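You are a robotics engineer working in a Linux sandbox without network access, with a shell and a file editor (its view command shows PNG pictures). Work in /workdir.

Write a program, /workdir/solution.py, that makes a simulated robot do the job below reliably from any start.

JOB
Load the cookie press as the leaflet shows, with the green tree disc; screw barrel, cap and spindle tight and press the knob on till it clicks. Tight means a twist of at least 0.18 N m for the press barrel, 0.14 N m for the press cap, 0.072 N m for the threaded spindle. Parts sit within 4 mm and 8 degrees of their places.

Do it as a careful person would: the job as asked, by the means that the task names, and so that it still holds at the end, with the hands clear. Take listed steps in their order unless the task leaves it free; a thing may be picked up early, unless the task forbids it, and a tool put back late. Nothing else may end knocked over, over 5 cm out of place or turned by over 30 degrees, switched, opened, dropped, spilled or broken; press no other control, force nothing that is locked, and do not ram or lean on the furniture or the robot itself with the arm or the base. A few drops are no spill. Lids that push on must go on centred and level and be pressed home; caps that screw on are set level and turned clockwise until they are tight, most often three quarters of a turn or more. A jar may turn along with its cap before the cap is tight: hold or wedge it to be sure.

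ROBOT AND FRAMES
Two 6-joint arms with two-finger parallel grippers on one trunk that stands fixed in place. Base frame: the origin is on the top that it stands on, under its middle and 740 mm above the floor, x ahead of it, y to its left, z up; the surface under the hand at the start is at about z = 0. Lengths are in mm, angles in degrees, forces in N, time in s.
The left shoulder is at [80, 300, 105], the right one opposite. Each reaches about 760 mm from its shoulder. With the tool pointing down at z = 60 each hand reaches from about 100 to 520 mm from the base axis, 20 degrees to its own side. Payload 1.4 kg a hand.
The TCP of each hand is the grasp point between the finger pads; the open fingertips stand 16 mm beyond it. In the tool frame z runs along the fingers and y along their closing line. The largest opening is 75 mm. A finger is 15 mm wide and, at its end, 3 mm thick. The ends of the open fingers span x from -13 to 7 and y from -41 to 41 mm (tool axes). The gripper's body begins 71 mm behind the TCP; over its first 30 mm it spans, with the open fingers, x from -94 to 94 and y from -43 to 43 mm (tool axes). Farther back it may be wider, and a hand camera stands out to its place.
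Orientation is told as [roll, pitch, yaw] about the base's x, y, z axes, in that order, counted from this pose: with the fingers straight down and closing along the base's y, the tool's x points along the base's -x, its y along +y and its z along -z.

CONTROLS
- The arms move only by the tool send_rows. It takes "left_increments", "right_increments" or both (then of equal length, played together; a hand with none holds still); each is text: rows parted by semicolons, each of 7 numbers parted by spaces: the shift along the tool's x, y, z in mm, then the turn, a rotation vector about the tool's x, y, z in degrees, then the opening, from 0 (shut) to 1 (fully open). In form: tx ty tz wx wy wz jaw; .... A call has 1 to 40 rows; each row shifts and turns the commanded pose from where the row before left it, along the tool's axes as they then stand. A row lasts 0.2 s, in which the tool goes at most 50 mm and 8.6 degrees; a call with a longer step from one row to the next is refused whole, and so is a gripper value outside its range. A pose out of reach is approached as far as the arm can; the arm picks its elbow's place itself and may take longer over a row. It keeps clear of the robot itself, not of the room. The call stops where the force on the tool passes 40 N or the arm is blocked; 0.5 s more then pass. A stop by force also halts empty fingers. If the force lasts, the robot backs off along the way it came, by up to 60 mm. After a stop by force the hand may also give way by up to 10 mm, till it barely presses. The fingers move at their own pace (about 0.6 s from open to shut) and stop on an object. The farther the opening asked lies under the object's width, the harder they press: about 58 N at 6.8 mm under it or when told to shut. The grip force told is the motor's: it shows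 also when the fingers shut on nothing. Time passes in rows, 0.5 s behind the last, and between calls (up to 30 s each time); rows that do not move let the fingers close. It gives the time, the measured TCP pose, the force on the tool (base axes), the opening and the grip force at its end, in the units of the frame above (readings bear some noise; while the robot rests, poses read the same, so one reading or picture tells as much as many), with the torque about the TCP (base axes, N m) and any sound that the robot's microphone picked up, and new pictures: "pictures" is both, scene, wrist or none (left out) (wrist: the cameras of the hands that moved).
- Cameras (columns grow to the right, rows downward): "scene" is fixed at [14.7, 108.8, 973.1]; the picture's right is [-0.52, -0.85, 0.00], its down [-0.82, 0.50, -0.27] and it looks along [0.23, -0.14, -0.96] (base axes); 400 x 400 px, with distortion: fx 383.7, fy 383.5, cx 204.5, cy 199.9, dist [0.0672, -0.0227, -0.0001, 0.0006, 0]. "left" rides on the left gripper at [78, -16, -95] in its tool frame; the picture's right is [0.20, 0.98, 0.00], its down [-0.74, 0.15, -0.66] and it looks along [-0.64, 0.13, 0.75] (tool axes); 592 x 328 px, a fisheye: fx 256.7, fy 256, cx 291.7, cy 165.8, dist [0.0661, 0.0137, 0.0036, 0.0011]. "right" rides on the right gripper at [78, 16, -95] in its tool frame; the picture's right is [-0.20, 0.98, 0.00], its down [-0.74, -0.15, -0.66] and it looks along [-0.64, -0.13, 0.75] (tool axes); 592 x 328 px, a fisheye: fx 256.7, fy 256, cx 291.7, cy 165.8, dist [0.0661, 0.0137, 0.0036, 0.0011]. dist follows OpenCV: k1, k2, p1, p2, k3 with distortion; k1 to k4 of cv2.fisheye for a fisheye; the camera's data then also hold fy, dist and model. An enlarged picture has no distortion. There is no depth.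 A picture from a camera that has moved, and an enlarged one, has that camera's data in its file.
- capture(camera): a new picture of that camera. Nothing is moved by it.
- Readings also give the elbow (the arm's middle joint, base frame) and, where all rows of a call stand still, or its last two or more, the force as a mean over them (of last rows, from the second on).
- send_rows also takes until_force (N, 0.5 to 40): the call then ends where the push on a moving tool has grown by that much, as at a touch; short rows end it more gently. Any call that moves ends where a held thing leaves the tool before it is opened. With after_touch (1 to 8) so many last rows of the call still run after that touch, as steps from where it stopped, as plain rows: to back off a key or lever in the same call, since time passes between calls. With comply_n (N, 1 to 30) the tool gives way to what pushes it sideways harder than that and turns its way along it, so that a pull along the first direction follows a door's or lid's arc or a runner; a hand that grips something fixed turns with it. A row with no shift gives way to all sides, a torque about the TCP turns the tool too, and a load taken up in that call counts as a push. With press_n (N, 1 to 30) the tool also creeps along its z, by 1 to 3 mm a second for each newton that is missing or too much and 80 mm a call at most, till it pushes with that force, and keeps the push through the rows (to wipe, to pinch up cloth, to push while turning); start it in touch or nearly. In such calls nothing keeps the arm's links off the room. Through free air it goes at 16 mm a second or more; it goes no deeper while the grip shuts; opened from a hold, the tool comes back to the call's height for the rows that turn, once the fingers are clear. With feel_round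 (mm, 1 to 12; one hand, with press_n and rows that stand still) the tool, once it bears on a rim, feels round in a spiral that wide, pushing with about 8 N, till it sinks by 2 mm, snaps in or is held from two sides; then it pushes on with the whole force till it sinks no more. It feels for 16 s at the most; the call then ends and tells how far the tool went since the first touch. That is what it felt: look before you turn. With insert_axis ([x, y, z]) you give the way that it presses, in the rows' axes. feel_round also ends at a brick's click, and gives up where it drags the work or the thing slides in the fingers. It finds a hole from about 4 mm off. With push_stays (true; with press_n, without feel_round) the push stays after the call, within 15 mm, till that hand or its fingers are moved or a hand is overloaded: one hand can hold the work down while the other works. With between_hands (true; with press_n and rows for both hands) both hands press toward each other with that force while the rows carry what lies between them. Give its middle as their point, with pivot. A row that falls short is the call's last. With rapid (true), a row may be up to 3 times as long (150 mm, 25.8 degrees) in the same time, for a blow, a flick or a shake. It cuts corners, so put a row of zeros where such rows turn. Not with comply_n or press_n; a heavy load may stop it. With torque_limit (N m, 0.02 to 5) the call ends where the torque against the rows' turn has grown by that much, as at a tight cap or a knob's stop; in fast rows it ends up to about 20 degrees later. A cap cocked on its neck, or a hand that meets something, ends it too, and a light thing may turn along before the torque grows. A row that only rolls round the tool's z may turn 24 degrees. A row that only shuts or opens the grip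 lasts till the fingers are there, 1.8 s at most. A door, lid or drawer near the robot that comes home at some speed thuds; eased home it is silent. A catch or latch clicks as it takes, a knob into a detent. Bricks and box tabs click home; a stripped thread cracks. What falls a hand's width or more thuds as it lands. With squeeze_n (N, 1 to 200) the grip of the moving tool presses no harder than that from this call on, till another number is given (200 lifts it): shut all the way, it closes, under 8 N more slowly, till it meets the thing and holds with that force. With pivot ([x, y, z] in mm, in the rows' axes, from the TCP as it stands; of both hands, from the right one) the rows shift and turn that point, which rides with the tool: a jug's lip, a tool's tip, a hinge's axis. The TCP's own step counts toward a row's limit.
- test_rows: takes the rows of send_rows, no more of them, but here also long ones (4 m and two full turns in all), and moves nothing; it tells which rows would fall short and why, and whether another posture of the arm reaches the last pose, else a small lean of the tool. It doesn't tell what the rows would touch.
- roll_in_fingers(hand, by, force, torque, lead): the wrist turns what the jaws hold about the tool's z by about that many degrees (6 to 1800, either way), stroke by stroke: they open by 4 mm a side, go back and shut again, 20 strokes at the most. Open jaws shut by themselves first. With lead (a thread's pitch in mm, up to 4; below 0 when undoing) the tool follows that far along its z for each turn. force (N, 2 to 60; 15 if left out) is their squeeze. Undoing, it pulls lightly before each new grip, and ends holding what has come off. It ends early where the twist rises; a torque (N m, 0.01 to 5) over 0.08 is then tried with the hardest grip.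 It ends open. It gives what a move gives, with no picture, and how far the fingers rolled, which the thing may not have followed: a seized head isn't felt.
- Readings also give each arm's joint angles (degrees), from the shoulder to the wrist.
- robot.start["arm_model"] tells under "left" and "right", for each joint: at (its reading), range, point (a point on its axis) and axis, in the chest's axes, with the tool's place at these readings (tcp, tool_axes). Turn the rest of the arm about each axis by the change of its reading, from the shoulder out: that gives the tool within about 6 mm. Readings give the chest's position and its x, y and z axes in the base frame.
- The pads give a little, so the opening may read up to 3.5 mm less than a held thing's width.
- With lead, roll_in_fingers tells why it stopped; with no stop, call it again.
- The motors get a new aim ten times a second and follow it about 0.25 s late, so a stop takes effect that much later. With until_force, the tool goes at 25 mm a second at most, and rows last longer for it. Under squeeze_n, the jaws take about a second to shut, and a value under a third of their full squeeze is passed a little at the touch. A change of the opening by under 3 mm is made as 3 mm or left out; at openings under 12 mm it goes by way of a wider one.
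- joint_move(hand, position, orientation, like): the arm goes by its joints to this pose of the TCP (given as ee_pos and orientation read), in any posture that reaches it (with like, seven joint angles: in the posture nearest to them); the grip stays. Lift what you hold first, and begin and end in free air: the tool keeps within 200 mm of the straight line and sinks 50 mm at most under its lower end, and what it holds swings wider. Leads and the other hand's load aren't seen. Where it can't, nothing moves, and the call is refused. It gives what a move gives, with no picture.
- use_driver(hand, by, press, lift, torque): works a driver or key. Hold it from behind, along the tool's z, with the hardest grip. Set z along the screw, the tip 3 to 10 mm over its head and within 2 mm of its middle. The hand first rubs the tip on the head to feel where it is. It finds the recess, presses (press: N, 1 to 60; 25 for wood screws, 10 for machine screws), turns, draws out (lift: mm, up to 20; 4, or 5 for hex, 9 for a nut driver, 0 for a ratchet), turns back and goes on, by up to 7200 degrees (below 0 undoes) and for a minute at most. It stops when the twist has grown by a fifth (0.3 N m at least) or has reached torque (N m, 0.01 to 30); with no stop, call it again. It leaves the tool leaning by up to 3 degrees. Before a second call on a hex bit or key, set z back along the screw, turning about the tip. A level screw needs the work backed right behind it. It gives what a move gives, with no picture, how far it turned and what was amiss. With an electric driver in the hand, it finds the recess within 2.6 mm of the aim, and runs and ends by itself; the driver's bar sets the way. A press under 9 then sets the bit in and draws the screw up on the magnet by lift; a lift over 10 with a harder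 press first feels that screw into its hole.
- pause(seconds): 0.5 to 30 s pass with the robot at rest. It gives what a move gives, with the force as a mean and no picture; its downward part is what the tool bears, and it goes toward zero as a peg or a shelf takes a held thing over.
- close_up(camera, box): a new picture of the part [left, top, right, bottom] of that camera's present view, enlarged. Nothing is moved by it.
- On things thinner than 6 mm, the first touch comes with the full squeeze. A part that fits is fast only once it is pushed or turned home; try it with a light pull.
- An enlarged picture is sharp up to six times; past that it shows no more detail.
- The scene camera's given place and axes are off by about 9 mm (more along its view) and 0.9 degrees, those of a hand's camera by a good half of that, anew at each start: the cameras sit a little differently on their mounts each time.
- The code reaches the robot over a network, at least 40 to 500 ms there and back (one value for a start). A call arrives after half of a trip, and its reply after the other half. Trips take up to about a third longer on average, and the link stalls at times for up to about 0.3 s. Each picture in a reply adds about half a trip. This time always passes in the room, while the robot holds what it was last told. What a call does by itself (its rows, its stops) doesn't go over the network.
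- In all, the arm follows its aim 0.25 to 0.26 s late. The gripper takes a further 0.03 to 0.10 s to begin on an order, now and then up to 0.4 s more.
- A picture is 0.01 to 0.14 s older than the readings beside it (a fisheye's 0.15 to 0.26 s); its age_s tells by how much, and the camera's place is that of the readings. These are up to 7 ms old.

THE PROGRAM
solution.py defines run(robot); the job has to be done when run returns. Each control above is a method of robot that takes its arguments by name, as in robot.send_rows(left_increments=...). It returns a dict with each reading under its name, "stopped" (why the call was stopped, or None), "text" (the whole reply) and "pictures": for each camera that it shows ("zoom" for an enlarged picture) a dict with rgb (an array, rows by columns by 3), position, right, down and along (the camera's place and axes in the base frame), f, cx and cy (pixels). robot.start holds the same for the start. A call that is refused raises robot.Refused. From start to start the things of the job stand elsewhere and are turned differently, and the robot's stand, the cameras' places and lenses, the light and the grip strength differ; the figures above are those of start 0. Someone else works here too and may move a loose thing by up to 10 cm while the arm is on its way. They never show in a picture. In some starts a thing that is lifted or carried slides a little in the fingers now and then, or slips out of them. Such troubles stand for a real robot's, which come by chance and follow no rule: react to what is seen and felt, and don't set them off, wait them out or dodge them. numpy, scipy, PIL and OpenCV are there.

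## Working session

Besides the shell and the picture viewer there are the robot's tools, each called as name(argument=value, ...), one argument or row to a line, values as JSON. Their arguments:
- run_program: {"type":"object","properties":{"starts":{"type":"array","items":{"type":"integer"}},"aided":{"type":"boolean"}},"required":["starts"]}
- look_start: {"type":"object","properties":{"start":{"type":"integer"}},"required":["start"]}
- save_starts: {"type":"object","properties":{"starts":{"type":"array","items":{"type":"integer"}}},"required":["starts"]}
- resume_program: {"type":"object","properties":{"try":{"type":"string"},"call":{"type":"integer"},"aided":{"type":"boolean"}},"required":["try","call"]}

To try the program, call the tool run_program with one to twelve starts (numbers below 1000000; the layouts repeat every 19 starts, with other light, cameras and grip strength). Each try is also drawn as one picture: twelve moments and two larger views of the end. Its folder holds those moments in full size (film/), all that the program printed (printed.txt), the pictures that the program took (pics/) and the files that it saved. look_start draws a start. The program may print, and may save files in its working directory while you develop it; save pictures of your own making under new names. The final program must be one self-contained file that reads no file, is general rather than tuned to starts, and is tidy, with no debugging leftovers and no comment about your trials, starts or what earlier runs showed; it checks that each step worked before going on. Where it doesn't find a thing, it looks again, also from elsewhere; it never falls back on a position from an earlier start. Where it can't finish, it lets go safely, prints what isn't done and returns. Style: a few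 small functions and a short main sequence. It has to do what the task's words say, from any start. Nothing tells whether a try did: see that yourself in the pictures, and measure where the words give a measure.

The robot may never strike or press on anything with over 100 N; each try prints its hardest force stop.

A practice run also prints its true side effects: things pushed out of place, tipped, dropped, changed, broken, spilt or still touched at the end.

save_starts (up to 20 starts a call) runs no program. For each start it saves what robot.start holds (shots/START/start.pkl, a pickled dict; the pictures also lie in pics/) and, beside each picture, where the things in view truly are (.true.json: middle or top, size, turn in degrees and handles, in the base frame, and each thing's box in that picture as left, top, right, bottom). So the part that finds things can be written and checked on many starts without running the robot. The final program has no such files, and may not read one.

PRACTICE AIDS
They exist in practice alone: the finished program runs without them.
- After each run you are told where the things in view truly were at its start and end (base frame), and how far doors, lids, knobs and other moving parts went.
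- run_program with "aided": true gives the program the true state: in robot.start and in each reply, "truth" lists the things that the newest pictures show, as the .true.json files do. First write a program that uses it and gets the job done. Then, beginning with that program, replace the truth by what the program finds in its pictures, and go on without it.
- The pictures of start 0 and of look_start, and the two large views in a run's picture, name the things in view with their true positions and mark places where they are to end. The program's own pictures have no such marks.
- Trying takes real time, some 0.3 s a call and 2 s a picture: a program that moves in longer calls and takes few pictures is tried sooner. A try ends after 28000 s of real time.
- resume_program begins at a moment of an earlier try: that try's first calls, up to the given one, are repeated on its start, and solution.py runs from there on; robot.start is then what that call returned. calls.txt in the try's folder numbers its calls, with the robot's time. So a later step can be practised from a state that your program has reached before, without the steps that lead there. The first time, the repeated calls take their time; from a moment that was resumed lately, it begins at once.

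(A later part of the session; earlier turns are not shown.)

```bash
cd /workdir; cat src/e_fit.py src/f_find.py src/m_survey.py
```

```text
# ---------------------------------------------------------------- fitting parts to pictures

BINS = 81       # offsets at which an edge is looked for
# The match of each part where an enlarged picture shows it plainly, and the shares of that which tell
# that it is there at all, and where it is when it is known to be there.
PLAIN = {"ring": 0.35, "disc": 0.48, "barrel": 0.38, "dough": 0.49, "piston": 0.5, "cap": 0.58, "spindle": 0.38,
         "knob": 0.5}
SURELY, FAINTLY = 0.74, 0.54


def evidence(part, view, others, reach):
    """For each edge point that the view shows: how the picture changes across it, within reach mm.

    Returns the edge strengths by offset, the points, and the directions of the offsets.
    """
    points, directions = part.edges(view.eye, 2.0)
    seen = view.clear(view.project(points))
    for body in dict.fromkeys([part, *others]):
        if seen.any():
            seen[seen] = ~body.hides(points[seen], view.eye)
    points, directions = points[seen], directions[seen]
    dent = part.frame[:3, :3] @ part.dent
    points = points - np.outer((points - part.at(0)) @ dent, unit(dent))
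    pixels, normals = view.project(points), unit(np.cross(directions, view.eye - points))
    if not len(points):
        return np.zeros((0, BINS)), points, normals
    square = unit(view.project(points + directions) - pixels) @ [[0, 1], [-1, 0]]
    scale = np.sum((view.project(points + normals) - pixels) * square, -1)
    spots = pixels[:, None] + (square * scale[:, None])[:, None] * np.linspace(-reach, reach, BINS)[:, None]
    blur = max(np.median(np.abs(scale)) * reach / 16, 0.6 * view.grain)
    gx, gy = (cv2.remap(slope, spots.astype(np.float32), None, cv2.INTER_LINEAR) for slope in view.slopes(blur))
    crossing = norm(gx * square[:, None, :1] + gy * square[:, None, 1:])
    running = norm(gy * square[:, None, :1] - gx * square[:, None, 1:])
    strength = np.maximum(crossing - 1.5 * running, 0) * view.clear(spots)
    return np.sqrt(strength / (strength + 0.15)), points, normals


def gather(parts, views, others, anchors, reach):
    """The evidence on parts in views. With anchors, the last view moves with the parts and is judged by these."""
    others, still = [*parts, *others], views[:-1] if anchors else views
    found = [evidence(part, view, others, reach) for part in parts for view in still]
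    for anchor in anchors:
        strength, points, normals = evidence(anchor, views[-1], others, reach)
        found.append((strength, points, -normals))
    return map(np.concatenate, zip(*found))


def match(parts, views, others, reach, anchors=()):
    """How well the parts' edges meet those in the views, against what lies within reach mm of them."""
    strength, _, _ = gather(parts, views, others, anchors, reach)
    middle = strength[:, BINS // 2 - 6:BINS // 2 + 7]
    return np.sum(middle.max(1) - np.median(strength, 1)) / (len(strength) + 25 * len(views))


def fit(parts, views, shift, tilt, pivot, others=(), anchors=(), rounds=(1, 0.5, 0.25, 0.12)):
    """Moves parts, as one body, to where their edges best meet those in the views.

    They may lie off by about shift along and tilt about the pivot's axes.
    """
    spread, random = np.r_[shift * np.ones(3), tilt * np.ones(3)] + 1e-3, np.random.default_rng(0)
    size = max(norm(part.middle - pivot[:3, 3]) + max(part.height / 2, part.radius) for part in parts or anchors)
    gone = np.zeros(6)
    for share in rounds:
        scatter = spread * share
        reach = max(2.5 * scatter[:3].max() + np.radians(scatter[3:].max()) * size, 1.5)
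        strength, points, normals = gather(parts, views, others, anchors, reach)
        if len(strength) < 20:
            return
        table = np.pad(strength - np.percentile(strength, 30, axis=1, keepdims=True), ((0, 0), (1, 1)))
        levers = np.radians(np.cross(points - pivot[:3, 3], normals))
        slopes = np.c_[normals @ pivot[:3, :3], levers @ pivot[:3, :3]] * (BINS - 1) / 2 / reach
        step, cover = np.zeros(6), np.diag(scatter ** 2)
        for _ in range(8):
            steps = random.multivariate_normal(step, cover, 400, method="eigh")
            bins = np.clip(steps @ slopes.T + (BINS + 2) / 2, 0, BINS + 1).astype(int)
            merit = table[np.arange(len(table)), bins].mean(1)
            best = steps[np.argsort(merit - 0.002 * np.sum(((gone + steps) / spread) ** 2, -1))[-30:]]
            step, cover = best.mean(0), np.cov(best.T) + 0.05 * cover
        gone += step
        motion = pivot @ pose(step[:3], turn(step[3:])) @ np.linalg.inv(pivot)
        pivot = motion @ pivot
        for body in parts + views[-1:] * bool(anchors):
            body.frame = motion @ body.frame


def sight(parts, views, shift, tilt, pivot, others, least=FAINTLY, anchors=()):
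    """Fits parts to enlarged pictures, first close by and then farther off. False if these don't show them."""
    bodies = parts + views[-1:] * bool(anchors)
    start = [body.frame for body in bodies]
    best, carried = (least * PLAIN[(parts or anchors)[0].name], start), np.linalg.inv(start[0]) @ pivot
    for scale in (1, 3):
        if scale > 1:
            fit(parts, views, scale * np.array(shift), scale * np.array(tilt), pivot, others, anchors, (1, 0.6, 0.35))
        fit(parts, views, shift, tilt, bodies[0].frame @ carried, others, anchors)
        gone = np.linalg.solve(pivot, bodies[0].frame @ carried)[:3, 3]
        merit = match(parts, views, others, 3, anchors) - 0.01 * norm(gone / shift) - 0.005 * (scale - 1)
        best = max(best, (merit, [body.frame for body in bodies]), key=lambda option: option[0])
        for body, frame in zip(bodies, start):
            body.frame = frame
    for body, frame in zip(bodies, best[1]):
        body.frame = frame
    return best[1] is not start


# ---------------------------------------------------------------- finding things

# Colours against the table's wood: the mean and the spread of brightness and two hues.
LOOKS = {
    "green": [(-0.4, -1.15, 0.2), (0.3, 0.25, 0.12)],
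    "yellow": [(0, -0.5, 0.8), (0.3, 0.15, 0.22)],
    "red": [(-0.5, 1.25, -0.18), (0.3, 0.28, 0.1)],
    "orange": [(-0.8, 0.42, 0.3), (0.35, 0.13, 0.16)],
    "cream": [(0, -0.105, 0.15), (0.3, 0.03, 0.09)],
    "grey": [(-0.3, 0.01, -0.16), (0.45, 0.035, 0.09)],
}
WOOD, PAPER = (0.25, 0.025, 0.06), (0.15, 0.025, 0.05)       # the spreads of the two backgrounds
COLOURS = {"disc": "green", "cross disc": "yellow", "star disc": "red", "knob": "red", "cap": "orange",
           "ring": "orange", "dough": "cream", "barrel": "grey", "piston": "grey", "spindle": "grey"}
SPARES = ("cross disc", "star disc")
VOXEL, CORNER, GRID = 4, np.array([80, -480, 2]), (120, 240, 32)
VOXELS = (np.moveaxis(np.indices(GRID), 0, -1) * VOXEL + CORNER).astype(np.float32)
RESTS = [UP, -UP] + [turn(yaw * UP) @ turn(tilt * Y) @ UP for tilt, step in ((45, 45), (90, 15))
                     for yaw in range(0, 360, step)]


def backgrounds(view, table):
    """The pixels that look toward the table's top, and those that look toward the leaflet."""
    rays = view.rays(np.indices(view.rgb.shape[1::-1]).T) @ view.frame[:3, :3].T
    ground = view.eye + rays * (view.eye[2] / np.maximum(-rays[..., 2:], 1e-3))
    frame, half = table.leaflet
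    eye, along = carry(np.linalg.inv(frame), view.eye), rays @ frame[:3, :3]
    face = eye + along * ((-half[0] - eye[0]) / np.maximum(along[..., :1], 1e-3))
    paper = np.all(np.abs(face[..., 1:]) < half[1:] + [10, 5], -1) & (carry(frame, face)[..., 2] > 0)
    top = np.all((ground[..., :2] > [20, -600]) & (ground[..., :2] < [600, 600]), -1) & ~paper
    return top & ~view.fingers, paper & ~view.fingers


def colour_shares(view, top, paper):
    """For each pixel, how likely it has each of the looks."""
    tones = cv2.GaussianBlur(view.tones, (0, 0), 0.8) - np.median(view.tones[top], axis=0)
    tones[..., 1] -= 0.65 * tones[..., 2]

    def odds(mean, spread):
        return np.exp(-np.sum(((tones - mean) / spread) ** 2, -1) / 2) / np.prod(spread)
    rivals = 3 + 3 * odds(0, WOOD)
    if paper.any():
        rivals += 30 * paper * odds(np.median(tones[paper], axis=0), PAPER)
    looks = np.stack([odds(*look) for look in LOOKS.values()], -1)
    return (looks / (looks + rivals[..., None])).astype(np.float32)


def colour_votes(views, table):
    """For each look, in what share of the views each voxel over the table shows it."""
    votes, count = np.zeros((*GRID, len(LOOKS)), np.float32), np.full(GRID, 2, np.float32)
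    for view in views:
        (top, paper), pixels = backgrounds(view, table), view.project(VOXELS)
        if top.sum() < 3000:
            continue
        seen = view.inside(pixels)
        columns, rows = np.moveaxis(np.where(seen[..., None], pixels + 0.5, 0).astype(int), -1, 0)
        seen &= (top | paper)[rows, columns]
        votes[seen] += colour_shares(view, top, paper)[rows[seen], columns[seen]]
        count += seen
    return dict(zip(LOOKS, np.moveaxis(votes / count[..., None], -1, 0)))


def peaks(score, count=6):
    """The best cells of a map of the table, as their scores and places."""
    for _ in range(count):
        cell = np.array(np.unravel_index(score.argmax(), score.shape))
        yield score.max(), np.append(CORNER[:2] + cell * VOXEL, 0)
        score[tuple(slice(max(k - 8, 0), k + 9) for k in cell)] = -1


def coloured_places(part, votes):
    """Likely ways for a part to rest on the table: with its colour within it, and none of it around."""
    part.frame = pose(-part.height / 2 * UP)
    cloud = np.random.default_rng(0).uniform(-1, 1, (30000, 3)) * (np.array([part.radius] * 2 + [part.height / 2]) + 12)
    gap = part.gap(cloud)
    inner, outer = cloud[gap < 0][:150], cloud[(gap > 5) & (gap < 12)][:150]
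    layers = np.pad(np.moveaxis(votes, 2, 0), ((0, 0), (20, 20), (20, 20)))

    def mean(points):
        cells = np.rint((points - CORNER * UP) / VOXEL).astype(int) + [20, 20, 0]
        cells = cells[(cells[:, 2] >= 0) & (cells[:, 2] < GRID[2])]
        return sum(layers[z, x:x + GRID[0], y:y + GRID[1]] for x, y, z in cells) / len(cells)

    for axis, floor in itertools.product(RESTS, (4, POST) if part.height < 5 else (6,)):
        frame = standing((0, 0, 0), axis)
        frame = lifted(frame, floor - carry(frame, inner)[:, 2].min())
        for score, place in peaks(mean(carry(frame, inner)) - mean(carry(frame, outer))):
            yield score * (1.5 if axis[2] == 1 else 1), pose(place) @ frame @ part.frame


def lying_places(part, views, shares):
    """Likely places of a lying tube, which mirrors the table: each edge votes for the axis it would outline.

    The share of its colour along that axis weighs the votes.
    """
    votes, levels = np.zeros((2, 2, 24, *GRID[:2])), (part.radius, part.radius + BOARD)
    for view in views:
        gx, gy = (slope[..., 0] for slope in view.slopes(1.0))
        edge = cv2.Canny((1000 * gx).astype(np.int16), (1000 * gy).astype(np.int16), 50, 100, L2gradient=True) > 0
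        edge &= ~view.fingers
        pixels = np.argwhere(edge)[:, ::-1]
        rays, beside = (view.rays(p) @ view.frame[:3, :3].T for p in (pixels, pixels + unit(np.c_[gy[edge], -gx[edge]])))
        normals = unit(np.cross(rays, beside))
        yaws = np.degrees(np.arctan2(normals[:, 0], -normals[:, 1])) % 180
        normals *= np.sign(np.sum(normals * np.cross(turn(yaws[:, None] * UP) @ X, rays), -1))[:, None]
        for k, side in np.ndindex(2, 2):
            start = view.eye + (2 * side - 1) * part.radius * normals
            far = (start[:, 2] - levels[k]) / np.maximum(-rays[:, 2], 1e-3)
            cells = ((start + rays * far[:, None] - CORNER)[:, :2] / VOXEL + 0.5)
            votes[k, side] += np.histogramdd(np.c_[yaws / 7.5, cells], [np.arange(n + 1) for n in votes.shape[2:]])[0]
    votes = ndimage.gaussian_filter1d(np.sqrt(votes), 0.6, 2, mode="wrap")
    cells = np.moveaxis(np.indices((33, 33)) - 16, 0, -1) * VOXEL
    for k, j in np.ndindex(2, 24):
        axis = turn(7.5 * (j + 0.5) * UP) @ X
        off = cells @ np.cross(UP, axis)[:2]
        line = (np.abs(cells @ axis[:2]) < part.height / 2) * (np.exp(-off ** 2 / 12) - 0.35 * np.exp(-off ** 2 / 100))
        for score, place in peaks(np.minimum(*(cv2.filter2D(side, -1, line) for side in votes[k, :, j]))):
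            part.frame = standing(place + levels[k] * UP - part.height / 2 * axis, axis)
            share = ndimage.map_coordinates(shares, ((part.spine - CORNER) / VOXEL).T, order=0).mean()
            yield score * (0.05 + share), part.frame


def best_views(part, views, count=8):
    def worth(view):
        return view.clear(view.project(outline([part]))).mean() / norm(view.eye - part.middle)
    return sorted(views, key=worth)[-count:]


def likely_places(table, part, views, votes, but):
    """Scores and frames of the places where a part may be, and how far off these may be."""
    votes = votes[COLOURS[part.name]].copy()
    points = VOXELS[votes > 0.05]
    off_fixtures = np.min([fixture.gap(points) for fixture in table.fixtures[:4]], 0)
    votes[votes > 0.05] *= (table.gap(points, but) > 2) & (off_fixtures > 25)
    if part.name in SPARES:
        votes *= norm(VOXELS - table.stands[0].middle) < 120
    if part.name == "barrel":
        return lying_places(part, views, votes), (2.5, 2.5, 10)
    if part in table.press:
        return ((score, pose([*at[:2, 3], table.top])) for score, at in coloured_places(part, votes)), (5, 5, 0.5)
    return coloured_places(part, votes), (5, 5, 3)


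def find(table, part, views, votes, expected):
    """Stands a part where it best fits the views, and tells how well it does. An expected place counts double."""
    but = table.stands + table.press * (part in table.press)
    places, shift = likely_places(table, part, views, votes, but)
    places = [(score * (1 + sum(norm(carry(frame, part.height / 2 * UP) - spot) < 15 for spot in expected)), frame)
              for score, frame in places]
    tried, options = [], [(0, -1, part.frame)]
    for score, part.frame in sorted(places, key=lambda place: -place[0]):
        if len(tried) == 10 or (max(option[0] for option in options) > 0.14 and score < 0.6 * options[1][1]):
            break
        if table.gap(part.spine, but).min() > 6 and not any(
                norm(middle - part.middle) < 25 and abs(axis @ part.axis) > 0.8 for middle, axis in tried):
            tried.append((part.middle, part.axis))
            near = best_views(part, views)
            fit([part], near, shift, (3, 3, 0), part.centre, rounds=(1, 0.5))
            fit([part], near, np.minimum(shift, 2), (8, 8, 0), part.centre, rounds=(1, 0.5, 0.25))
            options.append((match([part], near, [], 6) * (table.gap(part.spine, but).min() > 3), score, part.frame))
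    merit, _, part.frame = max(options, key=lambda option: option[0] * option[1])
    return merit


def find_leaflet(views):
    """The box round the leaflet, from the features that lie in its leaning plane."""
    points = []
    for i, j, a, b in matched_rays(views):
        a, b, base = a @ views[i].frame[:3, :3].T, b @ views[j].frame[:3, :3].T, views[j].eye - views[i].eye
        square = np.cross(a, b)
        good = (np.abs(unit(square) @ base) < 2) & (norm(square) > 0.15)
        points.append((views[i].eye + a * (np.sum(np.cross(base, b) * square, -1) / norm(square) ** 2)[:, None])[good])
    points = np.concatenate(points)
    points = points[np.all((points > [250, -500, 15]) & (points < [750, 500, 300]), -1)]
    trios = points[np.random.default_rng(0).integers(len(points), size=(500, 3))]
    normals = unit(np.cross(trios[:, 1] - trios[:, 0], trios[:, 2] - trios[:, 0]))
    near = np.abs(points @ normals.T - np.sum(normals * trios[:, 0], -1)) < 5
    points = points[near[:, (near.sum(0) * (np.abs(normals[:, 0]) > 0.5)).argmax()]]
    normal = np.linalg.svd(points - points.mean(0), full_matrices=False)[2][2]
    back = normal * np.sign(normal[0])
    side = unit(np.cross(UP, back))
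    frame = pose(points.mean(0), np.column_stack([back, side, np.cross(back, side)]))
    ends = np.percentile((points - points.mean(0)) @ side, [0.5, 99.5])
    half = np.array([40, np.ptp(ends) / 2 + 25, 160])
    return frame @ pose([half[0] - 2, ends.mean(), half[2] - 10 - frame[2, 3] / frame[2, 2]]), half


# ---------------------------------------------------------------- survey

# For the left arm, mirrored for the right: the tool's x, y, z, yaw, pitch and lean.
LOOKOUTS = [(320, 300, 160, 0, 0, 0), (210, 330, 165, -80, 5, 12), (215, 280, 160, -10, 3, 0),
            (250, 130, 160, -20, 0, 0), (220, 30, 170, -100, 5, 25), (160, 80, 270, -45, 35, 0),
            (220, 160, 190, 0, 40, -30), (260, 330, 270, -55, 35, 25)]
PARKING = (200, 450, 280, 50, 35, 0)


def station(arm, x, y, z, yaw, pitch, lean):
    return pose([x, y * arm.side, z], facing(yaw * arm.side, pitch, lean * arm.side))


def park(arms):
    """Takes arms out of the way. Each plans its next move as if the other were parked too."""
    for arm in arms:
        if not arm.parked:
            arm.shun = arm.other.bulk(arm.other.q)
            arm.travel(station(arm, *PARKING))
            arm.opening = arm.opening if arm.load else OPEN
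        arm.parked, arm.shun = True, arm.other.bulk(arm.other.joints(station(arm.other, *PARKING))[0])


def tour(arm, attempt):
    """Pictures from an arm's lookouts. These shift from one attempt to the next, and rise over what is in the way."""
    views, random = [], np.random.default_rng(attempt)
    for lookout in LOOKOUTS:
        lookout = lookout + min(attempt, 1) * random.uniform(-1, 1, 6) * [25, 25, 0, 15, 0, 0]
        for rise in (0, 50, 100):
            tool = station(arm, *lookout + rise * np.array([0, 0, 1, 0, 0.25, 0]))
            if arm.joints(tool)[1] > 1 and arm.clearance(arm.joints(tool)[0], arm.width) > 15:
                with suppress(Trouble):     # a picture from short of the lookout serves too
                    arm.travel(tool)
                views.append(arm.view(arm.robot.capture(camera=arm.name)["pictures"][arm.name]))
                break
    park([arm])
    return views


def chart(table, views, but=(), missed=None):
    """Maps the parts that lie about. One that hardly shows or hardly moved stays as it was, unless it was missed."""
    votes, known = colour_votes(views, table), table.parts
    table.parts = {part.name: part for part in but if part} if known and known["ring"] in but else {}
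    for name in COLOURS:
        part = known.get(name) or Part(name)
        before, expected = part.frame, [part.middle] if name in known and name != missed else []
        if part not in but:
            faint = find(table, part, views, votes, expected) < 0.14
            if expected and (faint or norm(part.middle - expected[0]) < 15):
                part.frame = before
        part.confirmed = name == missed and norm(part.middle - carry(before, part.height / 2 * UP)) < 10
        table.parts[name] = part
        for stand, (owner, level) in zip(table.stands, (("disc", POST), ("spindle", BOARD))):
            upright = abs(part.axis[2]) > 0.95 and abs(outline([part])[:, 2].min() - level - 3) < 8
            if name == owner and part not in but and (upright or before is None):
                stand.frame = pose(part.middle * [1, 1, 0])
        if name == "ring":
            table.press = table.press or [part]
            table.stack(part.middle, part.height / 2)
            table.top = part.at(0)[2]
    table.floor = BOARD


def first_survey(arms, table):
    views = []
    for arm, other in itertools.permutations(arms):
        arm.other, arm.shun = other, other.bulk(other.q)
        arm.glide(pose([-10, 0, 150 - arm.aim[2, 3]]) @ arm.aim, 12)
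        views += tour(arm, 0)
    calibrate(arms, views)
    table.leaflet = find_leaflet(views)
    chart(table, views)


def search(arms, table, name):
    """Surveys the table anew for a missing thing, well clear of where a missing press may stand."""
    fixtures = table.fixtures
    if name == "press":
        top = max(outline(table.press)[:, 2])
        table.fixtures = fixtures + [pillar("unknown", table.press[0].at(0), 120, top)]
    table.floor = TALLEST
    try:
        park(arms)
        views = [view for arm in arms for view in tour(arm, table.failures)]
    finally:
        table.fixtures, table.floor = fixtures, BOARD
    placed = [arm.load for arm in arms] + table.press[int(name == "press"):]
    chart(table, views, placed, "ring" if name == "press" else name)
```

```bash
cd /workdir; cat src/n_look.py src/q_screw.py src/z_main.py
```

```text
# ---------------------------------------------------------------- looking closely

Vantage = namedtuple("Vantage", "score arm tool")


def vantages(arms, parts, points, way, slant):
    """Poses for a hand's camera to see points of some parts from, at a slant to a direction, the best first."""
    middle, distance = (points.max(0) + points.min(0)) / 2, 125 + 0.7 * np.ptp(points, axis=0).max()
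    frames, options = pose(middle, facing(*grid(YAWS[::2], np.arange(-20, 61, 10), (-25, 0, 25)))), []
    for arm, back in itertools.product(arms, (0, 50, 100)):
        view = View(arm, arm.lens)
        spot = arm.mount[:3, 3] * [1, 0, 1] + (distance + back) * turn((-12 if arm.load else -28) * Y) @ UP
        tools = frames @ pose(-spot)
        lines = (tools @ arm.mount)[:, :3, 3] - middle
        off = np.abs(angle(lines, way) - slant)
        tools, lines, off = tools[off < 25], lines[off < 25], off[off < 25]
        free = arm.table.gap(middle + lines[:, None] * np.linspace(0.2, 1, 9)[:, None], [arm.load, *parts]).min(-1)
        score = np.minimum(np.minimum(arm.ease(tools, arm.span), free + 2), 20) - off / 2.5 - effort(arm, tools)
        score -= 25 * (1 - view.clear(view.project(carry(view.tool @ np.linalg.inv(tools), points[::4]))).mean(-1))
        options += map(Vantage, score - 4 * arm.parked - back / 20, itertools.repeat(arm), tools)
    return sorted(options, key=lambda option: -option.score)


def chance(table, count):
    """What is added to the costs of options after a failure, so that others get a turn."""
    return np.random.default_rng(table.failures).uniform(0, 2 * min(table.failures, 2), count)


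def effort(arm, tools):
    """What it costs to turn the hand to each pose."""
    return 0.015 * norm(turn_of(tools[:, :3, :3] @ arm.tool[:3, :3].T)) + chance(arm.table, len(tools))


def go(arm, tool):
    """Takes one hand to a pose, with the other out of its way."""
    park([arm.other])
    arm.travel(tool)


def find_near(part, view, shift, tilt, others, least):
    """Fits a part to an enlarged picture as it should stand, or else leaning any way."""
    start, middle = part.frame, part.middle
    for lean in [np.zeros(3), *(20 * turn(YAWS[::10, None] * part.axis) @ start[:3, 0])]:
        part.frame = swing(middle, lean) @ start
        if sight([part], [view], shift, tilt, pose(middle), others, least):
            return
    part.frame = start
    raise Missing(part.name)


def find_exactly(arm, part):
    view = arm.zoom(outline([part]), 30)
    find_near(part, view, (3, 3, 1.8), 3, arm.table.around(part), FAINTLY if part.confirmed else SURELY)


def find_press(table, views, height, but):
    """Finds the press without one part in enlarged pictures, most exactly about a height."""
    table.stack(np.append(table.press[0].at(0)[:2], table.top), 0)
    seen = sight(table.shell(but), views, (2.5, 2.5, 1.2), (0.4, 0.4, 0), table.seat(height), [but, *table.press])
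    table.stack(table.press[0].at(height), height)
    table.top += 0.2 * np.clip(table.press[0].at(0)[2] - table.top, -2, 2)
    return seen


def rim_edge(part, view, radius, height):
    """How marked an edge there is at a radius of the barrel's end, once that end is fitted to the view."""
    fit([part], [view], 1.5, (1, 1, 0), part.frame @ pose(height * UP))
    radii = np.arange(20, 24, 0.1)
    pixels = view.project(part.circle(radii, height))
    tones = cv2.remap(view.tones, pixels.astype(np.float32), None, cv2.INTER_LINEAR)
    steps = norm(np.gradient(ndimage.uniform_filter1d(tones, 3, 0), axis=0)) * view.clear(pixels).all(0)
    return (steps / (steps.max(0) + 0.01)).mean(1)[np.abs(radii - radius) < 0.25].max()


def right_way(arm, part):
    """Whether the barrel's top is where it is thought to be. That end alone is chamfered inside."""
    start, view = part.frame, arm.zoom(part.circle(part.radius, part.height))
    chamfered = rim_edge(part, view, 21.8, part.height)
    part.reverse()
    plain = rim_edge(part, view, 21, 0)
    part.frame = start
    return chamfered > plain


def tell_ends(arms, part):
    """Finds the barrel's foot, which alone takes the ring's thread."""
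    foot, top = (vantages(arms, [part], part.circle(part.radius, height), way, 32)[0]
                 for height, way in ((0, -part.axis), (part.height, part.axis)))
    if foot.score > top.score:
        top = foot
        part.reverse()
    go(top.arm, top.tool)
    find_exactly(top.arm, part)
    if not right_way(top.arm, part):
        part.reverse()


def astray(table, part, height):
    """How far a part's foot is beside the press's axis, how far above a height, and how much it leans."""
    offset = part.at(0) - table.seat(height)[:3, 3]
    return norm(offset[:2]), offset[2], angle(part.axis, UP)


def at_press(table, part):
    return norm((part.middle - table.press[0].middle)[:2]) < 15


def colours(view, points):
    """The red, green and blue of those points that lie in the picture and beside the fingers."""
    columns, rows = np.rint(view.project(points)[view.clear(view.project(points))]).astype(int).T
    return view.rgb[rows, columns].T


def colour_shows(view, part, press):
    """Whether the disc or the dough lies in the press. The walls mirror them, so colour tells more than edges."""
    if part.name == "disc":
        rim, floor = (colours(view, press[0].circle(*circle)) for circle in ((26, 22), (19, 12)))
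        return np.sum(rim[1] > rim[0]) <= 0.03 * rim.shape[1] and np.sum(floor[1] > floor[0]) > floor.shape[1] / 2
    top = part.circle(np.array([5, 10, 15]), part.height).reshape(-1, 3)
    red = colours(view, top[~press[-1].hides(top, view.eye)])[0]
    return np.sum(red > 0.55 * np.median(view.rgb[..., 0])) > 0.7 * len(red)


def inspect(arms, table, part):
    """Checks that a part which the hand has left rests in the press. If not, it no longer counts to it."""
    place = PLACES[part.name]
    _, arm, tool = vantages(arms, table.press, outline(table.press), UP, place.slant)[0]
    go(arm, tool)
    view = arm.zoom(outline(table.press))
    if not find_press(table, [view], place.rim, part) and not table.press[0].confirmed:
        raise Missing("press")
    table.press[0].confirmed = False
    table.press.remove(part)
    if part.name not in ("disc", "dough"):
        find_near(part, view, (1, 1, 2), 0.5 if part.name in INNER else 2, table.press, FAINTLY)
    elif not colour_shows(view, part, table.press):
        raise Missing(part.name)
    aside, above, lean = astray(table, part, place.rest)
    if part.name == "barrel" and above < -2.6 and not right_way(arm, part):
        part.reverse()
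        raise Trouble("the barrel is upside down")
    if aside > 4.5 or above > 4 or lean > 6:
        raise Trouble(f"the {part.name} sits {above:.0f} mm high, {aside:.0f} mm aside and {lean:.0f} degrees askew")
    table.add(part, part.level)


# ---------------------------------------------------------------- screwing

# How a threaded part is gripped, its thread's lead, the twist that is tight in N m, and the push in N
# by which the table's friction holds the press against that twist.
Thread = namedtuple("Thread", "grip lead tight push")
THREADS = {
    "barrel": Thread(Grip(95, (0, 0, 4), (12, 20, 4, 28)), 3, 0.18, 28),
    "cap": Thread(GRIPS["cap"]._replace(pitches=(12, 20, 28, 4)), 3, 0.14, 23),
    "spindle": Thread(GRIPS["spindle"]._replace(pitches=(25, 30, 20, 36, 45)), 4, 0.072, 19),
}


def free_turn(arm, part, hold):
    """The first yaw and the span of the longest free stroke round a part's axis."""
    tools = spun(part.frame, YAWS) @ np.linalg.inv(hold)
    rooms = [arm.ease(backed(tools, by), OPEN, arm.table.press, 0) for by in (0, 35)]
    return longest_run((rooms[0] > 9) & (rooms[1] > 3))


def best_turner(arms, part, grip):
    """The arm and the hold that give the longest strokes."""
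    def worth(option):
        arm, pitch = option
        return free_turn(arm, part, holding(grip, pitch))[1] * (1 - abs(pitch - 12) / 60) * (1 - 0.15 * arm.parked)
    arm, pitch = max(itertools.product(arms, grip.pitches), key=worth)
    return arm, holding(grip, pitch)


def last_twists(part):
    """The last two twists read, less the wrist's own friction, which the first ones show."""
    return np.array(part.twists[-2:]) - min(np.median(part.twists[:15]), 0.13)


def is_tight(part):
    spare = last_twists(part) - THREADS[part.name].tight
    return spare.min() > 0 and spare.mean() > 0.035


def stroke(arm, part, hold, start, span, force):
    """Turns the gripped part clockwise under a downward force, noting the twists. Tells the yaw that it got to."""
    pieces, lead, sink = int(span / 26 + 1), THREADS[part.name].lead, 0

    def postures(angles, sink):
        frames = spun(lifted(part.frame, -lead * angles / 360 - sink), start - angles)
        return arm.joints(frames @ np.linalg.inv(hold))[0]
    arm.move(rest=3, push=np.linspace(0, force, 4))
    height = arm.tool[2, 3]
    for piece, angles in enumerate(np.split(np.linspace(0, span, 4 * pieces + 1)[1:], pieces)):
        sink = np.clip(sink + 0.3 * (force - arm.force[2]) + force / 40, -3, 10)       # the fingers creep down
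        arm.move(postures(angles, sink), push=force)
        part.twists.append(arm.moment[2])
        if piece and (is_tight(part) or norm((arm.tool - arm.aim)[:2, 3]) > 14):
            break
    crept = np.clip(height - arm.tool[2, 3] - lead * angles[-1] / 360 - 3, 0, 8)
    arm.move(postures(angles[-1:], crept), rest=3, push=np.linspace(force, 0, 5)[1:])
    part.turned += angles[-1]
    return start - angles[-1]


def follow(arm, part):
    """Finds the press, and how high the part that is being screwed in stands in it."""
    table, rim = arm.table, PLACES[part.name].rim
    view = arm.zoom(np.r_[outline([part]), table.press[0].circle(32, rim)])
    if not sight([part], [view], (2, 2, 1.2), (0.3, 0.3, 0), part.centre, table.press):
        raise Trouble(f"the {part.name} doesn't show on the press")
    foot = part.middle - part.height / 2 * UP
    table.stack(np.append(foot[:2], table.press[0].at(0)[2]), 0)
    find_press(table, [view], rim, part)
    part.level = foot[2] - table.press[0].at(0)[2]
    table.stack(foot, part.level)


def screw(arms, table, part):
    thread, place = THREADS[part.name], PLACES[part.name]
    arm, hold = best_turner(arms, part, thread.grip)
    opening = part.girth(thread.grip.height) + 16

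    def gripping(yaw):
        return spun(part.frame, yaw) @ np.linalg.inv(hold)
    start, span = free_turn(arm, part, hold)
    go(arm, backed(gripping(start), 35))
    arm.opening = opening
    follow(arm, part)
    full = (place.rest - place.seat) / thread.lead * 360
    limit = max(full, part.turned) + 360
    while part.turned < limit and span > 20:
        arm.glide(gripping(start), 7)
        arm.settle(1.5)
        arm.jaws(0, squeeze_n=200)
        yaw = stroke(arm, part, hold, start, span, thread.push)
        part.level = max(part.level - thread.lead * (start - yaw) / 360, place.seat)
        table.stack(np.append(carry(arm.tool @ hold, thread.grip.height * UP)[:2], table.press[0].at(0)[2]), 0)
        arm.jaws(opening)
        if not is_tight(part):
            start, span = free_turn(arm, part, hold)
            start = yaw + (start - yaw + 90) % 360 - 90
        arm.move(arm.joints(gripping(np.linspace(yaw, start, int(abs(start - yaw) / 6) + 2)))[0], rest=2)
        follow(arm, part)
        if is_tight(part) and (part.level < place.seat + 1.5 or part.turned > 0.8 * full):
            arm.retreat()
            part.level = place.seat
            print(f"The {part.name} is tight: it took {last_twists(part).mean():.2f} N m.")
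            return
    raise Trouble(f"the {part.name} doesn't get tight")


# ---------------------------------------------------------------- the job

def withdraw(arm):
    """Gets a hand clear after a step went wrong. It keeps what it holds."""
    if arm.parked:
        return
    try:
        arm.move(rest=5)
        if arm.load:
            arm.glide(lifted(arm.aim, np.clip(PLACES[arm.load.name].rim + 20 - arm.load.at(0)[2], 0, 70)))
        elif arm.opening < OPEN or arm.clearance(arm.q, OPEN) < 10:
            let_go(arm, arm.width + 12)
    except Trouble as trouble:
        print(f"while withdrawing: {trouble}")


def give_up(arm):
    """Puts back what the hand holds, and gets it clear."""
    try:
        if arm.load:
            set_down(arm, arm.source @ np.linalg.inv(arm.hold))
        park([arm])
    except Trouble as trouble:
        print(f"while clearing the {arm.name} hand: {trouble}")


def assemble(arms, table, part):
    """Puts a part in its place in the press, and tries again where that goes wrong."""
    missing, doubts = None, 0
    for table.failures in range(12):
        try:
            if missing:
                search(arms, table, missing)
            if part not in table.press:
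                put_in(next((arm for arm in arms if arm.load), None) or fetch(arms, table, part))
            inspect(arms, table, part)
            if part.name in THREADS:
                screw(arms, table, part)
            return
        except Trouble as trouble:
            print(f"{part.name}: {trouble}")
            missing = getattr(trouble, "name", None)
            if missing == part.name and at_press(table, part) and doubts < 2:       # it may be in all the same
                missing, doubts = None, doubts + 1
                table.add(part, PLACES[part.name].rest)
            for arm in arms:
                withdraw(arm)
                arm.fumbles += missing is None
                if arm.load and arm.fumbles > 2:        # a fresh grip may do better
                    give_up(arm)
                    missing = part.name
    raise Trouble(f"gave up on the {part.name}")


def run(robot):
    table, steps = Table(), list(PLACES)
    arms = [Arm(robot, name, table) for name in ("left", "right")]
    try:
        first_survey(arms, table)
        while steps:
            assemble(arms, table, table.parts[steps[0]])
            steps.pop(0)
        print("The press is loaded, tight and has its knob on.")
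    except Exception as trouble:        # whatever it was, the hands have to get clear
        print(f"Stopped: {trouble}. Not done: {', '.join(steps)}.")
    for arm in arms:
        give_up(arm)
```

```bash
cd /workdir; cat src/p_hands.py
```

```text
# ---------------------------------------------------------------- taking

# The height on the part that meets this spot of the tool, the tool's pitches against the part's
# axis (the best first), and the squeeze in N.
Grip = namedtuple("Grip", "height spot pitches squeeze", defaults=[200])
GRIPS = {
    "disc": Grip(1.2, (2, 0, 12), (12, 20, 4, 28, -8), 25),
    "barrel": Grip(72, (-2, 0, 2), (55, 63, 45, -55, -65, -45, 70)),
    "dough": Grip(70, (0, 0, 8), (20, 28, 12, 36, 45, 55, 65, -55, 75, -65), 1),
    "piston": Grip(19.5, (2, 0, 12.5), (12, 20, 28, 4, -8, -20)),
    "cap": Grip(8, (1, 0, 10), (12, 20, 28, 4, -8, -20)),
    "spindle": Grip(89, (-1, 0, 4), (30, 25, 36, 45, 55, 65, -55, -65)),
    "knob": Grip(9, (1, 0, 10), (28, 22, 35, -28, -36, -45)),
}
CROSSWISE = (80, -80, 65, -65, 95, -95, 55, -55, 110, -110)       # pitches for a part that is only laid aside
LONG, EITHER_WAY_UP = ("barrel", "dough", "spindle"), ("disc", "dough")
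SWINGS = (0, 20, -20, 40, -40, 60, -60)     # how far a load may have swung between the fingers
STANDOFF = 48       # how far behind a grip the hand stops to look

Stance = namedtuple("Stance", "score arm tool")     # the tool's pose in the part's frame


def holding(grip, pitch):
    """The frame of a part in that of the tool which grips it."""
    return pose(grip.spot) @ np.linalg.inv(pose(grip.height * UP, facing(0, pitch)))


def opened(part, spare):
    """The opening that leaves so much to spare where a part is gripped."""
    return min(part.girth(GRIPS[part.name].height) + spare, OPEN)


def ground(part):
    return min(outline([part])[:, 2].min(), BOARD + 5)


def lowest(part):
    """How low in the press the hand takes a part's foot, roughly."""
    return max(PLACES[part.name].rest, PLACES[part.name].rim + 12 - GRIPS[part.name].height)


def room_at_press(arm, part, hold, width):
    """For each yaw, how well the arm can stand over the press and put a part in."""
    table = arm.table
    low, high = (arm.ease(spun(table.seat(level), YAWS) @ np.linalg.inv(hold), width, [part, *table.press], 0)
                 for level in (lowest(part), PLACES[part.name].rim + 20))
    return np.minimum(low, high + 2)


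def stance(arms, part, aside):
    """The best arm and grip to take a part with and, unless it is only laid aside, to put it in."""
    grip, turns = GRIPS[part.name], spun(np.eye(4), YAWS)
    best = Stance(-min(arms[0].table.failures, 6), None, None)
    width = opened(part, 9)
    if part.name in EITHER_WAY_UP or (aside and part.name == "barrel"):
        turns = np.r_[turns, turns @ part.end_for_end]
    near_first = sorted(arms, key=lambda arm: -arm.side * part.middle[1])
    for (rank, pitch), arm in itertools.product(enumerate(CROSSWISE if aside else grip.pitches), near_first):
        hold = holding(grip, pitch)
        tools = part.frame @ turns @ np.linalg.inv(hold)
        tools = tools[tools[:, 2, 2] < -0.3]
        if len(tools) and best.score < 15 - 0.5 * rank:
            score = np.minimum(arm.ease(tools, width, [part], ground(part)),
                               arm.ease(backed(tools, STANDOFF), opened(part, 25), [], ground(part)) + 3)
            worth = min(score.max(), 16) - 0.5 * rank
            if worth > best.score and not aside:
                worth = min(worth, room_at_press(arm, part, hold, width).max() - 0.5 * rank)
            if worth > best.score:
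                tool = tools[np.argmax(score - effort(arm, tools))]
                best = Stance(worth, arm, np.linalg.inv(part.frame) @ tool)
    return best


def approach(arms, part, aside):
    """Brings a hand right behind its grip on a part, and finds the part exactly from there."""
    for _ in range(3):
        _, arm, tool = stance(arms, part, aside)
        if arm is None:
            raise Missing(part.name, "leaves no room to grip it as it lies")
        foot, axis, arm.opening = part.at(0), part.axis, opened(part, 25)
        go(arm, backed(part.frame @ tool, STANDOFF))
        find_exactly(arm, part)
        if norm(part.at(0) - foot) < 9 and angle(part.axis, axis) < 6:
            break
    return arm, part.frame @ tool


def measure_load(arm, views, swings=SWINGS):
    """Finds how the load sits in the fingers, between which it may have slid or swung."""
    part, start, pivot = arm.load, arm.load.frame, arm.tool @ pose(GRIPS[arm.load.name].spot)
    for swung in swings:
        part.frame = swing(pivot[:3, 3], swung * pivot[:3, 1]) @ start
        if sight([part], views, (2, 0.5, 2), (0.7, 3, 0.7), pivot, arm.table.around(part)):
            arm.hold = np.linalg.inv(arm.tool) @ part.frame
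            return True
    part.frame = start
    return False


def shut_on(arm, part):
    """Shuts the fingers on a part. The soft dough is only touched, and anew where that came out too light."""
    opening, width = arm.opening, opened(part, 0)
    arm.jaws(0, 6, squeeze_n=GRIPS[part.name].squeeze)
    for less in range(1, 5):
        if part.name == "dough" and arm.width > width - 3:
            arm.jaws(opening - less)
            arm.jaws(0, 6)
    if not 0.7 * width < arm.width < width + 4:
        raise Missing(part.name)


def take(arms, part, aside=False):
    """Grips a part and lifts it. Tells which arm has it."""
    grip, width = GRIPS[part.name], opened(part, 0)
    arm, tool = approach(arms, part, aside)
    rooms = [arm.ease(tool, width + spare, [part], ground(part)) for spare in (9, 16)]
    arm.opening = width + (16 if rooms[1] > min(rooms[0], 10) - 1 else 9)
    tips = carry(tool, finger_corners(arm.opening)[:, 0].reshape(-1, 3))[:, 2].min()
    tool = lifted(tool, max(ground(part) + min(grip.height - 2.7, 2) - tips, 0))
    arm.glide(backed(tool, 28), 10)
    arm.settle(1.2)
    arm.glide(tool, 7)
    if tips > ground(part):
        arm.settle(1.2)
    shut_on(arm, part)
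    if part.name in EITHER_WAY_UP and part.axis @ tool[:3, 2] > 0:
        part.reverse()
    part.dent = max(1 - arm.width / width, 0) * arm.tool[:3, 1] @ part.frame[:3, :3] * (part.name == "dough")
    arm.load, arm.hold = part, np.linalg.inv(arm.tool) @ part.frame
    arm.grasp, arm.source, arm.fumbles = arm.width, part.frame, 0
    arm.glide(lifted(arm.aim, 80 if part.name == "dough" else 50))      # held so lightly, it may swing down
    measure_load(arm, [arm.zoom(outline([part]), 20)])
    return arm


def let_go(arm, opening):
    if arm.load:
        arm.load.dent, arm.load = np.zeros(3), None
    arm.jaws(opening, 3)
    if arm.width < arm.opening - 5:     # the fingers have met something, and would drag it along
        arm.jaws(arm.width - 3, 3)
        arm.glide(lifted(arm.aim, 25), 5)
        arm.jaws(opening, 3)
    arm.retreat()


def set_down(arm, tool):
    """Lowers the load at a pose of the tool till it bears on the table, and lets go."""
    arm.travel(lifted(tool, 45))
    arm.glide(lifted(tool, 12))
    arm.settle(1.5)
    for height in range(9, -13, -3):
        arm.glide(lifted(tool, height))
        if arm.tool[2, 3] > arm.aim[2, 3] + 2.5:
            break
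    let_go(arm, arm.width + 12)


def lay_aside(arms, arm):
    """Lays a long part on the bare table, turned such that it can be gripped well."""
    part, table, pitches = arm.load, arm.table, np.arange(-70, 71)
    pitch = pitches[np.abs((facing(0, pitches) @ arm.hold[:3, 2])[:, 2]).argmin()]
    bearing, reach, side = grid(np.arange(-70, 71, 5), (260, 300, 340, 380), np.arange(-90, 91, 30))
    spots = arm.links.points[0] * [1, 1, 0] + reach[:, None] * (turn(bearing[:, None] * UP) @ X)
    tools = pose(spots + part.radius * UP, facing(bearing + side, pitch)) @ pose(-carry(arm.hold, part.height / 2 * UP))
    off_boards = norm(spots[:, None] - [stand.at(0) for stand in table.stands]).min(-1) - BOARD_SPAN
    score = np.minimum(arm.ease(tools, OPEN, [], 0), 13) + np.minimum(table.gap(spots, [part]), 70) / 5
    score += np.minimum(off_boards, 0) / 5 - norm(spots - table.press[0].middle) / 100

    def worth(k):
        part.frame = tools[k] @ arm.hold
        return score[k] + min(stance(arms, part, False).score, 12)
    arm.load = None
    best = max((np.argmax(score - 99 * (side != way)) for way in np.unique(side)), key=worth)
    arm.load = part
    set_down(arm, tools[best])


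def fetch(arms, table, part):
    """Takes a part such that it can go in foot first. One that lies badly for that is first laid aside."""
    if part.name == "barrel" and not at_press(table, part):
        tell_ends(arms, part)
    if part.name in LONG and part.axis[2] < 0.7 and stance(arms, part, False).score < 6:
        lay_aside(arms, take(arms, part, aside=True))
    return take(arms, part)


# ---------------------------------------------------------------- putting in

def longest_run(free):
    """The highest yaw and the span of the longest run of free yaws."""
    labels = ndimage.label(np.tile(free, 2))[0]
    run = np.flatnonzero(labels == np.bincount(labels, labels > 0).argmax()) if free.any() else np.zeros(1)
    span = min(6 * np.ptp(run), 150)
    return YAWS[0] + 6 * run.mean() + span / 2, span


def over(arm, height, yaw):
    """The tool's pose that holds its load on the press's axis."""
    return spun(arm.table.seat(height), yaw) @ np.linalg.inv(arm.hold)


class Watcher:
    """The free hand, while its camera looks at the press from the side of the hand that loads it."""

    def __init__(self, holder):
        self.holder, self.arm, self.table, self.part = holder, holder.other, holder.table, holder.load
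        self.rim = PLACES[self.part.name].rim
        self.drift = np.eye(4)      # how the two arms disagree
        self.steady = False         # whether the last look showed the press

    def __enter__(self):
        self.arm.shun = self.holder.bulk(self.holder.q, astray(self.table, self.part, lowest(self.part))[1])
        options = vantages([self.arm], [self.part, *self.table.press], self.scene(), UP, 60)
        best = max(options[:150], key=self.worth)
        if self.worth(best) > -15:
            self.arm.travel(best.tool)
        return self

    def __exit__(self, *_):
        park([self.arm])

    def worth(self, vantage):
        """A vantage should be free to get to, and look past the holder, best along its fingers' closing line."""
        arm, holder, share = self.arm, self.holder, np.linspace(0.1, 1, 10)[:, None]
        way = arm.clearance(arm.goal + share * (arm.joints(vantage.tool)[0] - arm.goal), arm.span).min()
        spot = self.table.press[0].at(self.rim)
        line = (vantage.tool @ arm.mount)[:3, 3] - spot
        balls = np.array([ball for ball in hand_balls(holder.width, holder.side) if ball[3] > 13])
        free = (cdist(spot + share * line, carry(holder.tool, balls[:, :3])) - balls[:, 3]).min()
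        sideways = abs(unit(line[:2]) @ unit(holder.tool[:2, 1]))
        return vantage.score + 3 * min(way - 10, 0) + min(free - 30, 0) / 2 + 12 * (sideways - 1)

    def scene(self):
        points = outline([self.part, *self.table.press])
        return points[(np.abs(points[:, 2] - self.rim + 30) < 100) | (self.part.name == "barrel")]

    def align(self, parts, views, anchors, shift, tilt):
        """Moves the watcher's picture, and parts of the press with it, till it shows anchors as the holder has them."""
        table, side = self.table, views[-1]
        start, spot = side.frame, table.press[0].at(self.rim)
        seen = sight(parts, views, shift, tilt, pose(spot), [self.part, *table.press], anchors=anchors)
        self.drift = side.frame @ np.linalg.inv(start) @ self.drift
        side.place(self.drift)
        table.stack(table.press[0].at(self.rim), self.rim)
        return seen

    def look(self):
        """Finds the load in the fingers and the press as it stands to the load. Tells whether each shows."""
        table, part, ring, shell = self.table, self.part, self.table.press[0], self.table.shell(None)
        views = [self.holder.zoom(np.r_[outline([part]), ring.circle(32, self.rim)])]
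        if not self.arm.parked:
            if not self.steady:
                find_press(table, views, self.rim, part)
                measure_load(self.holder, views, SWINGS[:1])
            self.drift = pose(ring.at(self.rim) - carry(np.linalg.inv(self.drift), ring.at(self.rim)))
            side = self.arm.zoom(carry(np.linalg.inv(self.drift), self.scene()), 20)
            side.other = self.holder
            side.place(self.drift)
            if self.align([], [side], shell, 3, self.rim / 300):
                views.append(side)
                self.align(shell, views, [part], 1.2 if self.steady else 2.5, 0)
        held = measure_load(self.holder, views)
        both = held and len(views) > 1
        self.steady = (both and self.align(shell, views, [part], 0.8, 0)) or find_press(table, views, self.rim, part)
        return held, self.steady


def deepest(arm, yaw, opening):
    """How low the load can be held before it rests or the fingers near the press."""
    place = PLACES[arm.load.name]
    levels = np.arange(place.rim + 12, place.rest - 2.5, -0.5)
    balls = np.concatenate([hand_balls(width, arm.side) for width in np.linspace(arm.width, opening, 5)])
    gaps = arm.table.gap(carry(over(arm, levels, yaw), balls[:, :3]), [arm.load]) - balls[:, 3]
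    return levels[max(np.cumprod(gaps.min(-1) > 2.8).sum() - 1, 0)]


def line_up(arm, watcher, yaw, level):
    """Brings the load's foot to a level on the press's axis. It comes from above, so that it goes on straight."""
    bias = np.zeros(3)
    for tolerance in (-1, 0.7, 0.7, 0.9, 1.1, 1.3, np.inf):
        held, steady = watcher.look()
        if not (held and steady):
            held, steady = watcher.look()
        if not steady:
            raise Missing("press")
        if not held:
            raise Trouble(f"the {arm.load.name} doesn't show in the fingers")
        aside, above, lean = astray(arm.table, arm.load, level)
        if lean > 10:
            raise Trouble(f"the {arm.load.name} has swung in the fingers")
        if max(aside, abs(above) / 3, lean / 2.5) < tolerance:
            return
        arm.glide(pose(bias) @ over(arm, level + 4, yaw), 5)
        arm.settle(0)
        arm.glide(lifted(arm.aim, -4), 2)
        bias += 0.6 * np.clip(arm.table.seat(level)[:3, 3] - arm.load.at(0), -3, 3)


def insert(arm, watcher, yaw, opening):
    """Lowers the load into the press as far as the fingers can go with it."""
    part, place = arm.load, PLACES[arm.load.name]
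    for _ in range(4):
        line_up(arm, watcher, yaw, max(place.rim + place.hover, deepest(arm, yaw, opening)))
        depth, above_rim, start = deepest(arm, yaw, opening), arm.aim, astray(arm.table, part, 0)[1]
        if depth > place.rim:
            return
        for level in sorted({max(depth, place.rim - 12), depth}, reverse=True):
            arm.glide(lifted(above_rim, level - start), 2 if level > place.rim - 20 else 8)
            watcher.look()
            aside, above, lean = astray(arm.table, part, max(level, place.rest))
            if aside > place.aside or above > place.above or lean > 10:
                break
        else:
            return
        arm.glide(above_rim, 4)
        if all(watcher.look()) and astray(arm.table, part, place.rim)[1] < -1:      # a thread has caught after all
            arm.glide(lifted(above_rim, depth - start), 2)
            return
    raise Trouble(f"the {part.name} doesn't go in")


def press_home(arm):
    """Pushes the load down ever harder till it has clicked."""
    for push in range(8, 34, 4):
        arm.move(rest=2, push=push)
        if arm.clicked:
            break
    arm.move(rest=3, push=np.linspace(push, 0, 5)[1:])
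    if not arm.clicked:
        raise Trouble(f"the {arm.load.name} doesn't click")


def put_in(arm):
    part, place = arm.load, PLACES[arm.load.name]
    opening = opened(part, 4 if part.name == "piston" else 12)
    room = room_at_press(arm, part, arm.hold, opening)
    yaw, span = YAWS[np.argmax(room - chance(arm.table, len(room)))], 0
    if part.name == "spindle":
        yaw, span = longest_run(room > min(8, room.max() - 3))
    go(arm, over(arm, place.rim + 22, yaw))
    arm.clicked = False
    with Watcher(arm) as watcher:
        insert(arm, watcher, yaw, opening)
    if part.name == "knob":
        press_home(arm)
    arm.load, part.dent, part.turned = None, np.zeros(3), 0.0
    arm.table.add(part, place.rest)
    if part.name == "spindle":      # it stands by itself only once its thread has caught
        stroke(arm, part, arm.hold, yaw, span, 6)
    let_go(arm, opening)
```

```bash
cd /workdir; cat lg2.sh; ls runs | tail -30; cat src/a_geom.py | sed -n 1,60p; cat wrap_dev.py
```

```text
# lg2.sh RUN PATTERN_FROM [PATTERN_TO] : very compact log
sh lg.sh $1 900 | sed -n "/$2/,/${3:-^END}/p" | grep -v "^ #\|^<< astray\|vantages\|^>> withdraw\|align \|FAILED" | awk '/^<< find /{printf "%s %s; ",$3,$NF; next} /^<< chart/{s=$0; gsub(/(ring|disc|barrel|dough|piston) \[[^]]*\] t0 /,"",s); print substr(s,1,260); next} {print substr($0,1,170)}'
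039_start68
040_start68
041_start68
042_start71
043_start71
044_start66
044_start68
044_start69
044_start70
044_start71
044_start75
044_start76
044_start79
045_start66
045_start75
045_start76
045_start80
045_start81
045_start82
045_start83
045_start84
046_start66
047_start66
048_start66
049_start66
050_start66
051_start87
051_start88
051_start89
051_start94
"""Loads a cookie press with two arms, as its leaflet shows.

The hand cameras first calibrate the arms and survey the table. Every part is round, so its
place is found by fitting its turned outline to the edges in a picture. Lengths are in mm,
angles in degrees, poses are 4 x 4 matrices in the base frame.
"""
import itertools
from collections import namedtuple
from contextlib import suppress
from functools import cached_property

import cv2
import numpy as np
from scipy import ndimage
from scipy.spatial.distance import cdist
from scipy.spatial.transform import Rotation

X, Y, UP = np.eye(3)
HANGING = np.diag([-1.0, 1.0, -1.0])    # the tool's axes with the fingers straight down
YAWS = np.arange(-180, 180, 6.0)


class Trouble(Exception):
    """A step did not work."""


class Missing(Trouble):
    """A thing has to be looked for anew."""

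    def __init__(self, name, reason="is not where it should be"):
        super().__init__(f"the {name} {reason}")
        self.name = name


# ---------------------------------------------------------------- geometry

def norm(v):
    return np.linalg.norm(v, axis=-1)


def unit(v):
    return v / (norm(v)[..., None] + 1e-12)


def turn(vector):
    matrix = Rotation.from_rotvec(np.reshape(vector, (-1, 3)), degrees=True).as_matrix()
    return matrix.reshape(np.shape(vector) + (3,))


def turn_of(matrix):
    return Rotation.from_matrix(matrix.reshape(-1, 3, 3)).as_rotvec(degrees=True).reshape(matrix.shape[:-1])


def angle(a, b):
    return np.degrees(np.arctan2(norm(np.cross(a, b)), np.sum(a * b, -1)))


def pose(point=(0, 0, 0), axes=np.eye(3)):
    point = np.asarray(point, float)
    out = np.zeros(np.broadcast_shapes(point.shape[:-1], axes.shape[:-2]) + (4, 4))
import sys; sys.path.insert(0,'/workdir')
from harness import *
LIMIT[0]=5
def run(robot): dev_run(robot)
```

```bash
cd /workdir; for d in runs/04[5-9]* runs/05*; do [ -f $d/printed.txt ] && { echo "== $d"; grep -n "squeeze_n': 1\b\|squeeze_n=1\b" -A3 $d/printed.txt | cut -c1-170 | head -8; }; done 2>/dev/null | head -60
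```

```text
== runs/045_start66
== runs/045_start75
== runs/045_start76
== runs/045_start80
== runs/045_start81
== runs/045_start82
== runs/045_start83
== runs/045_start84
== runs/046_start66
== runs/047_start66
== runs/048_start66
== runs/049_start66
== runs/050_start66
== runs/051_start87
== runs/051_start88
== runs/051_start89
== runs/051_start94
```

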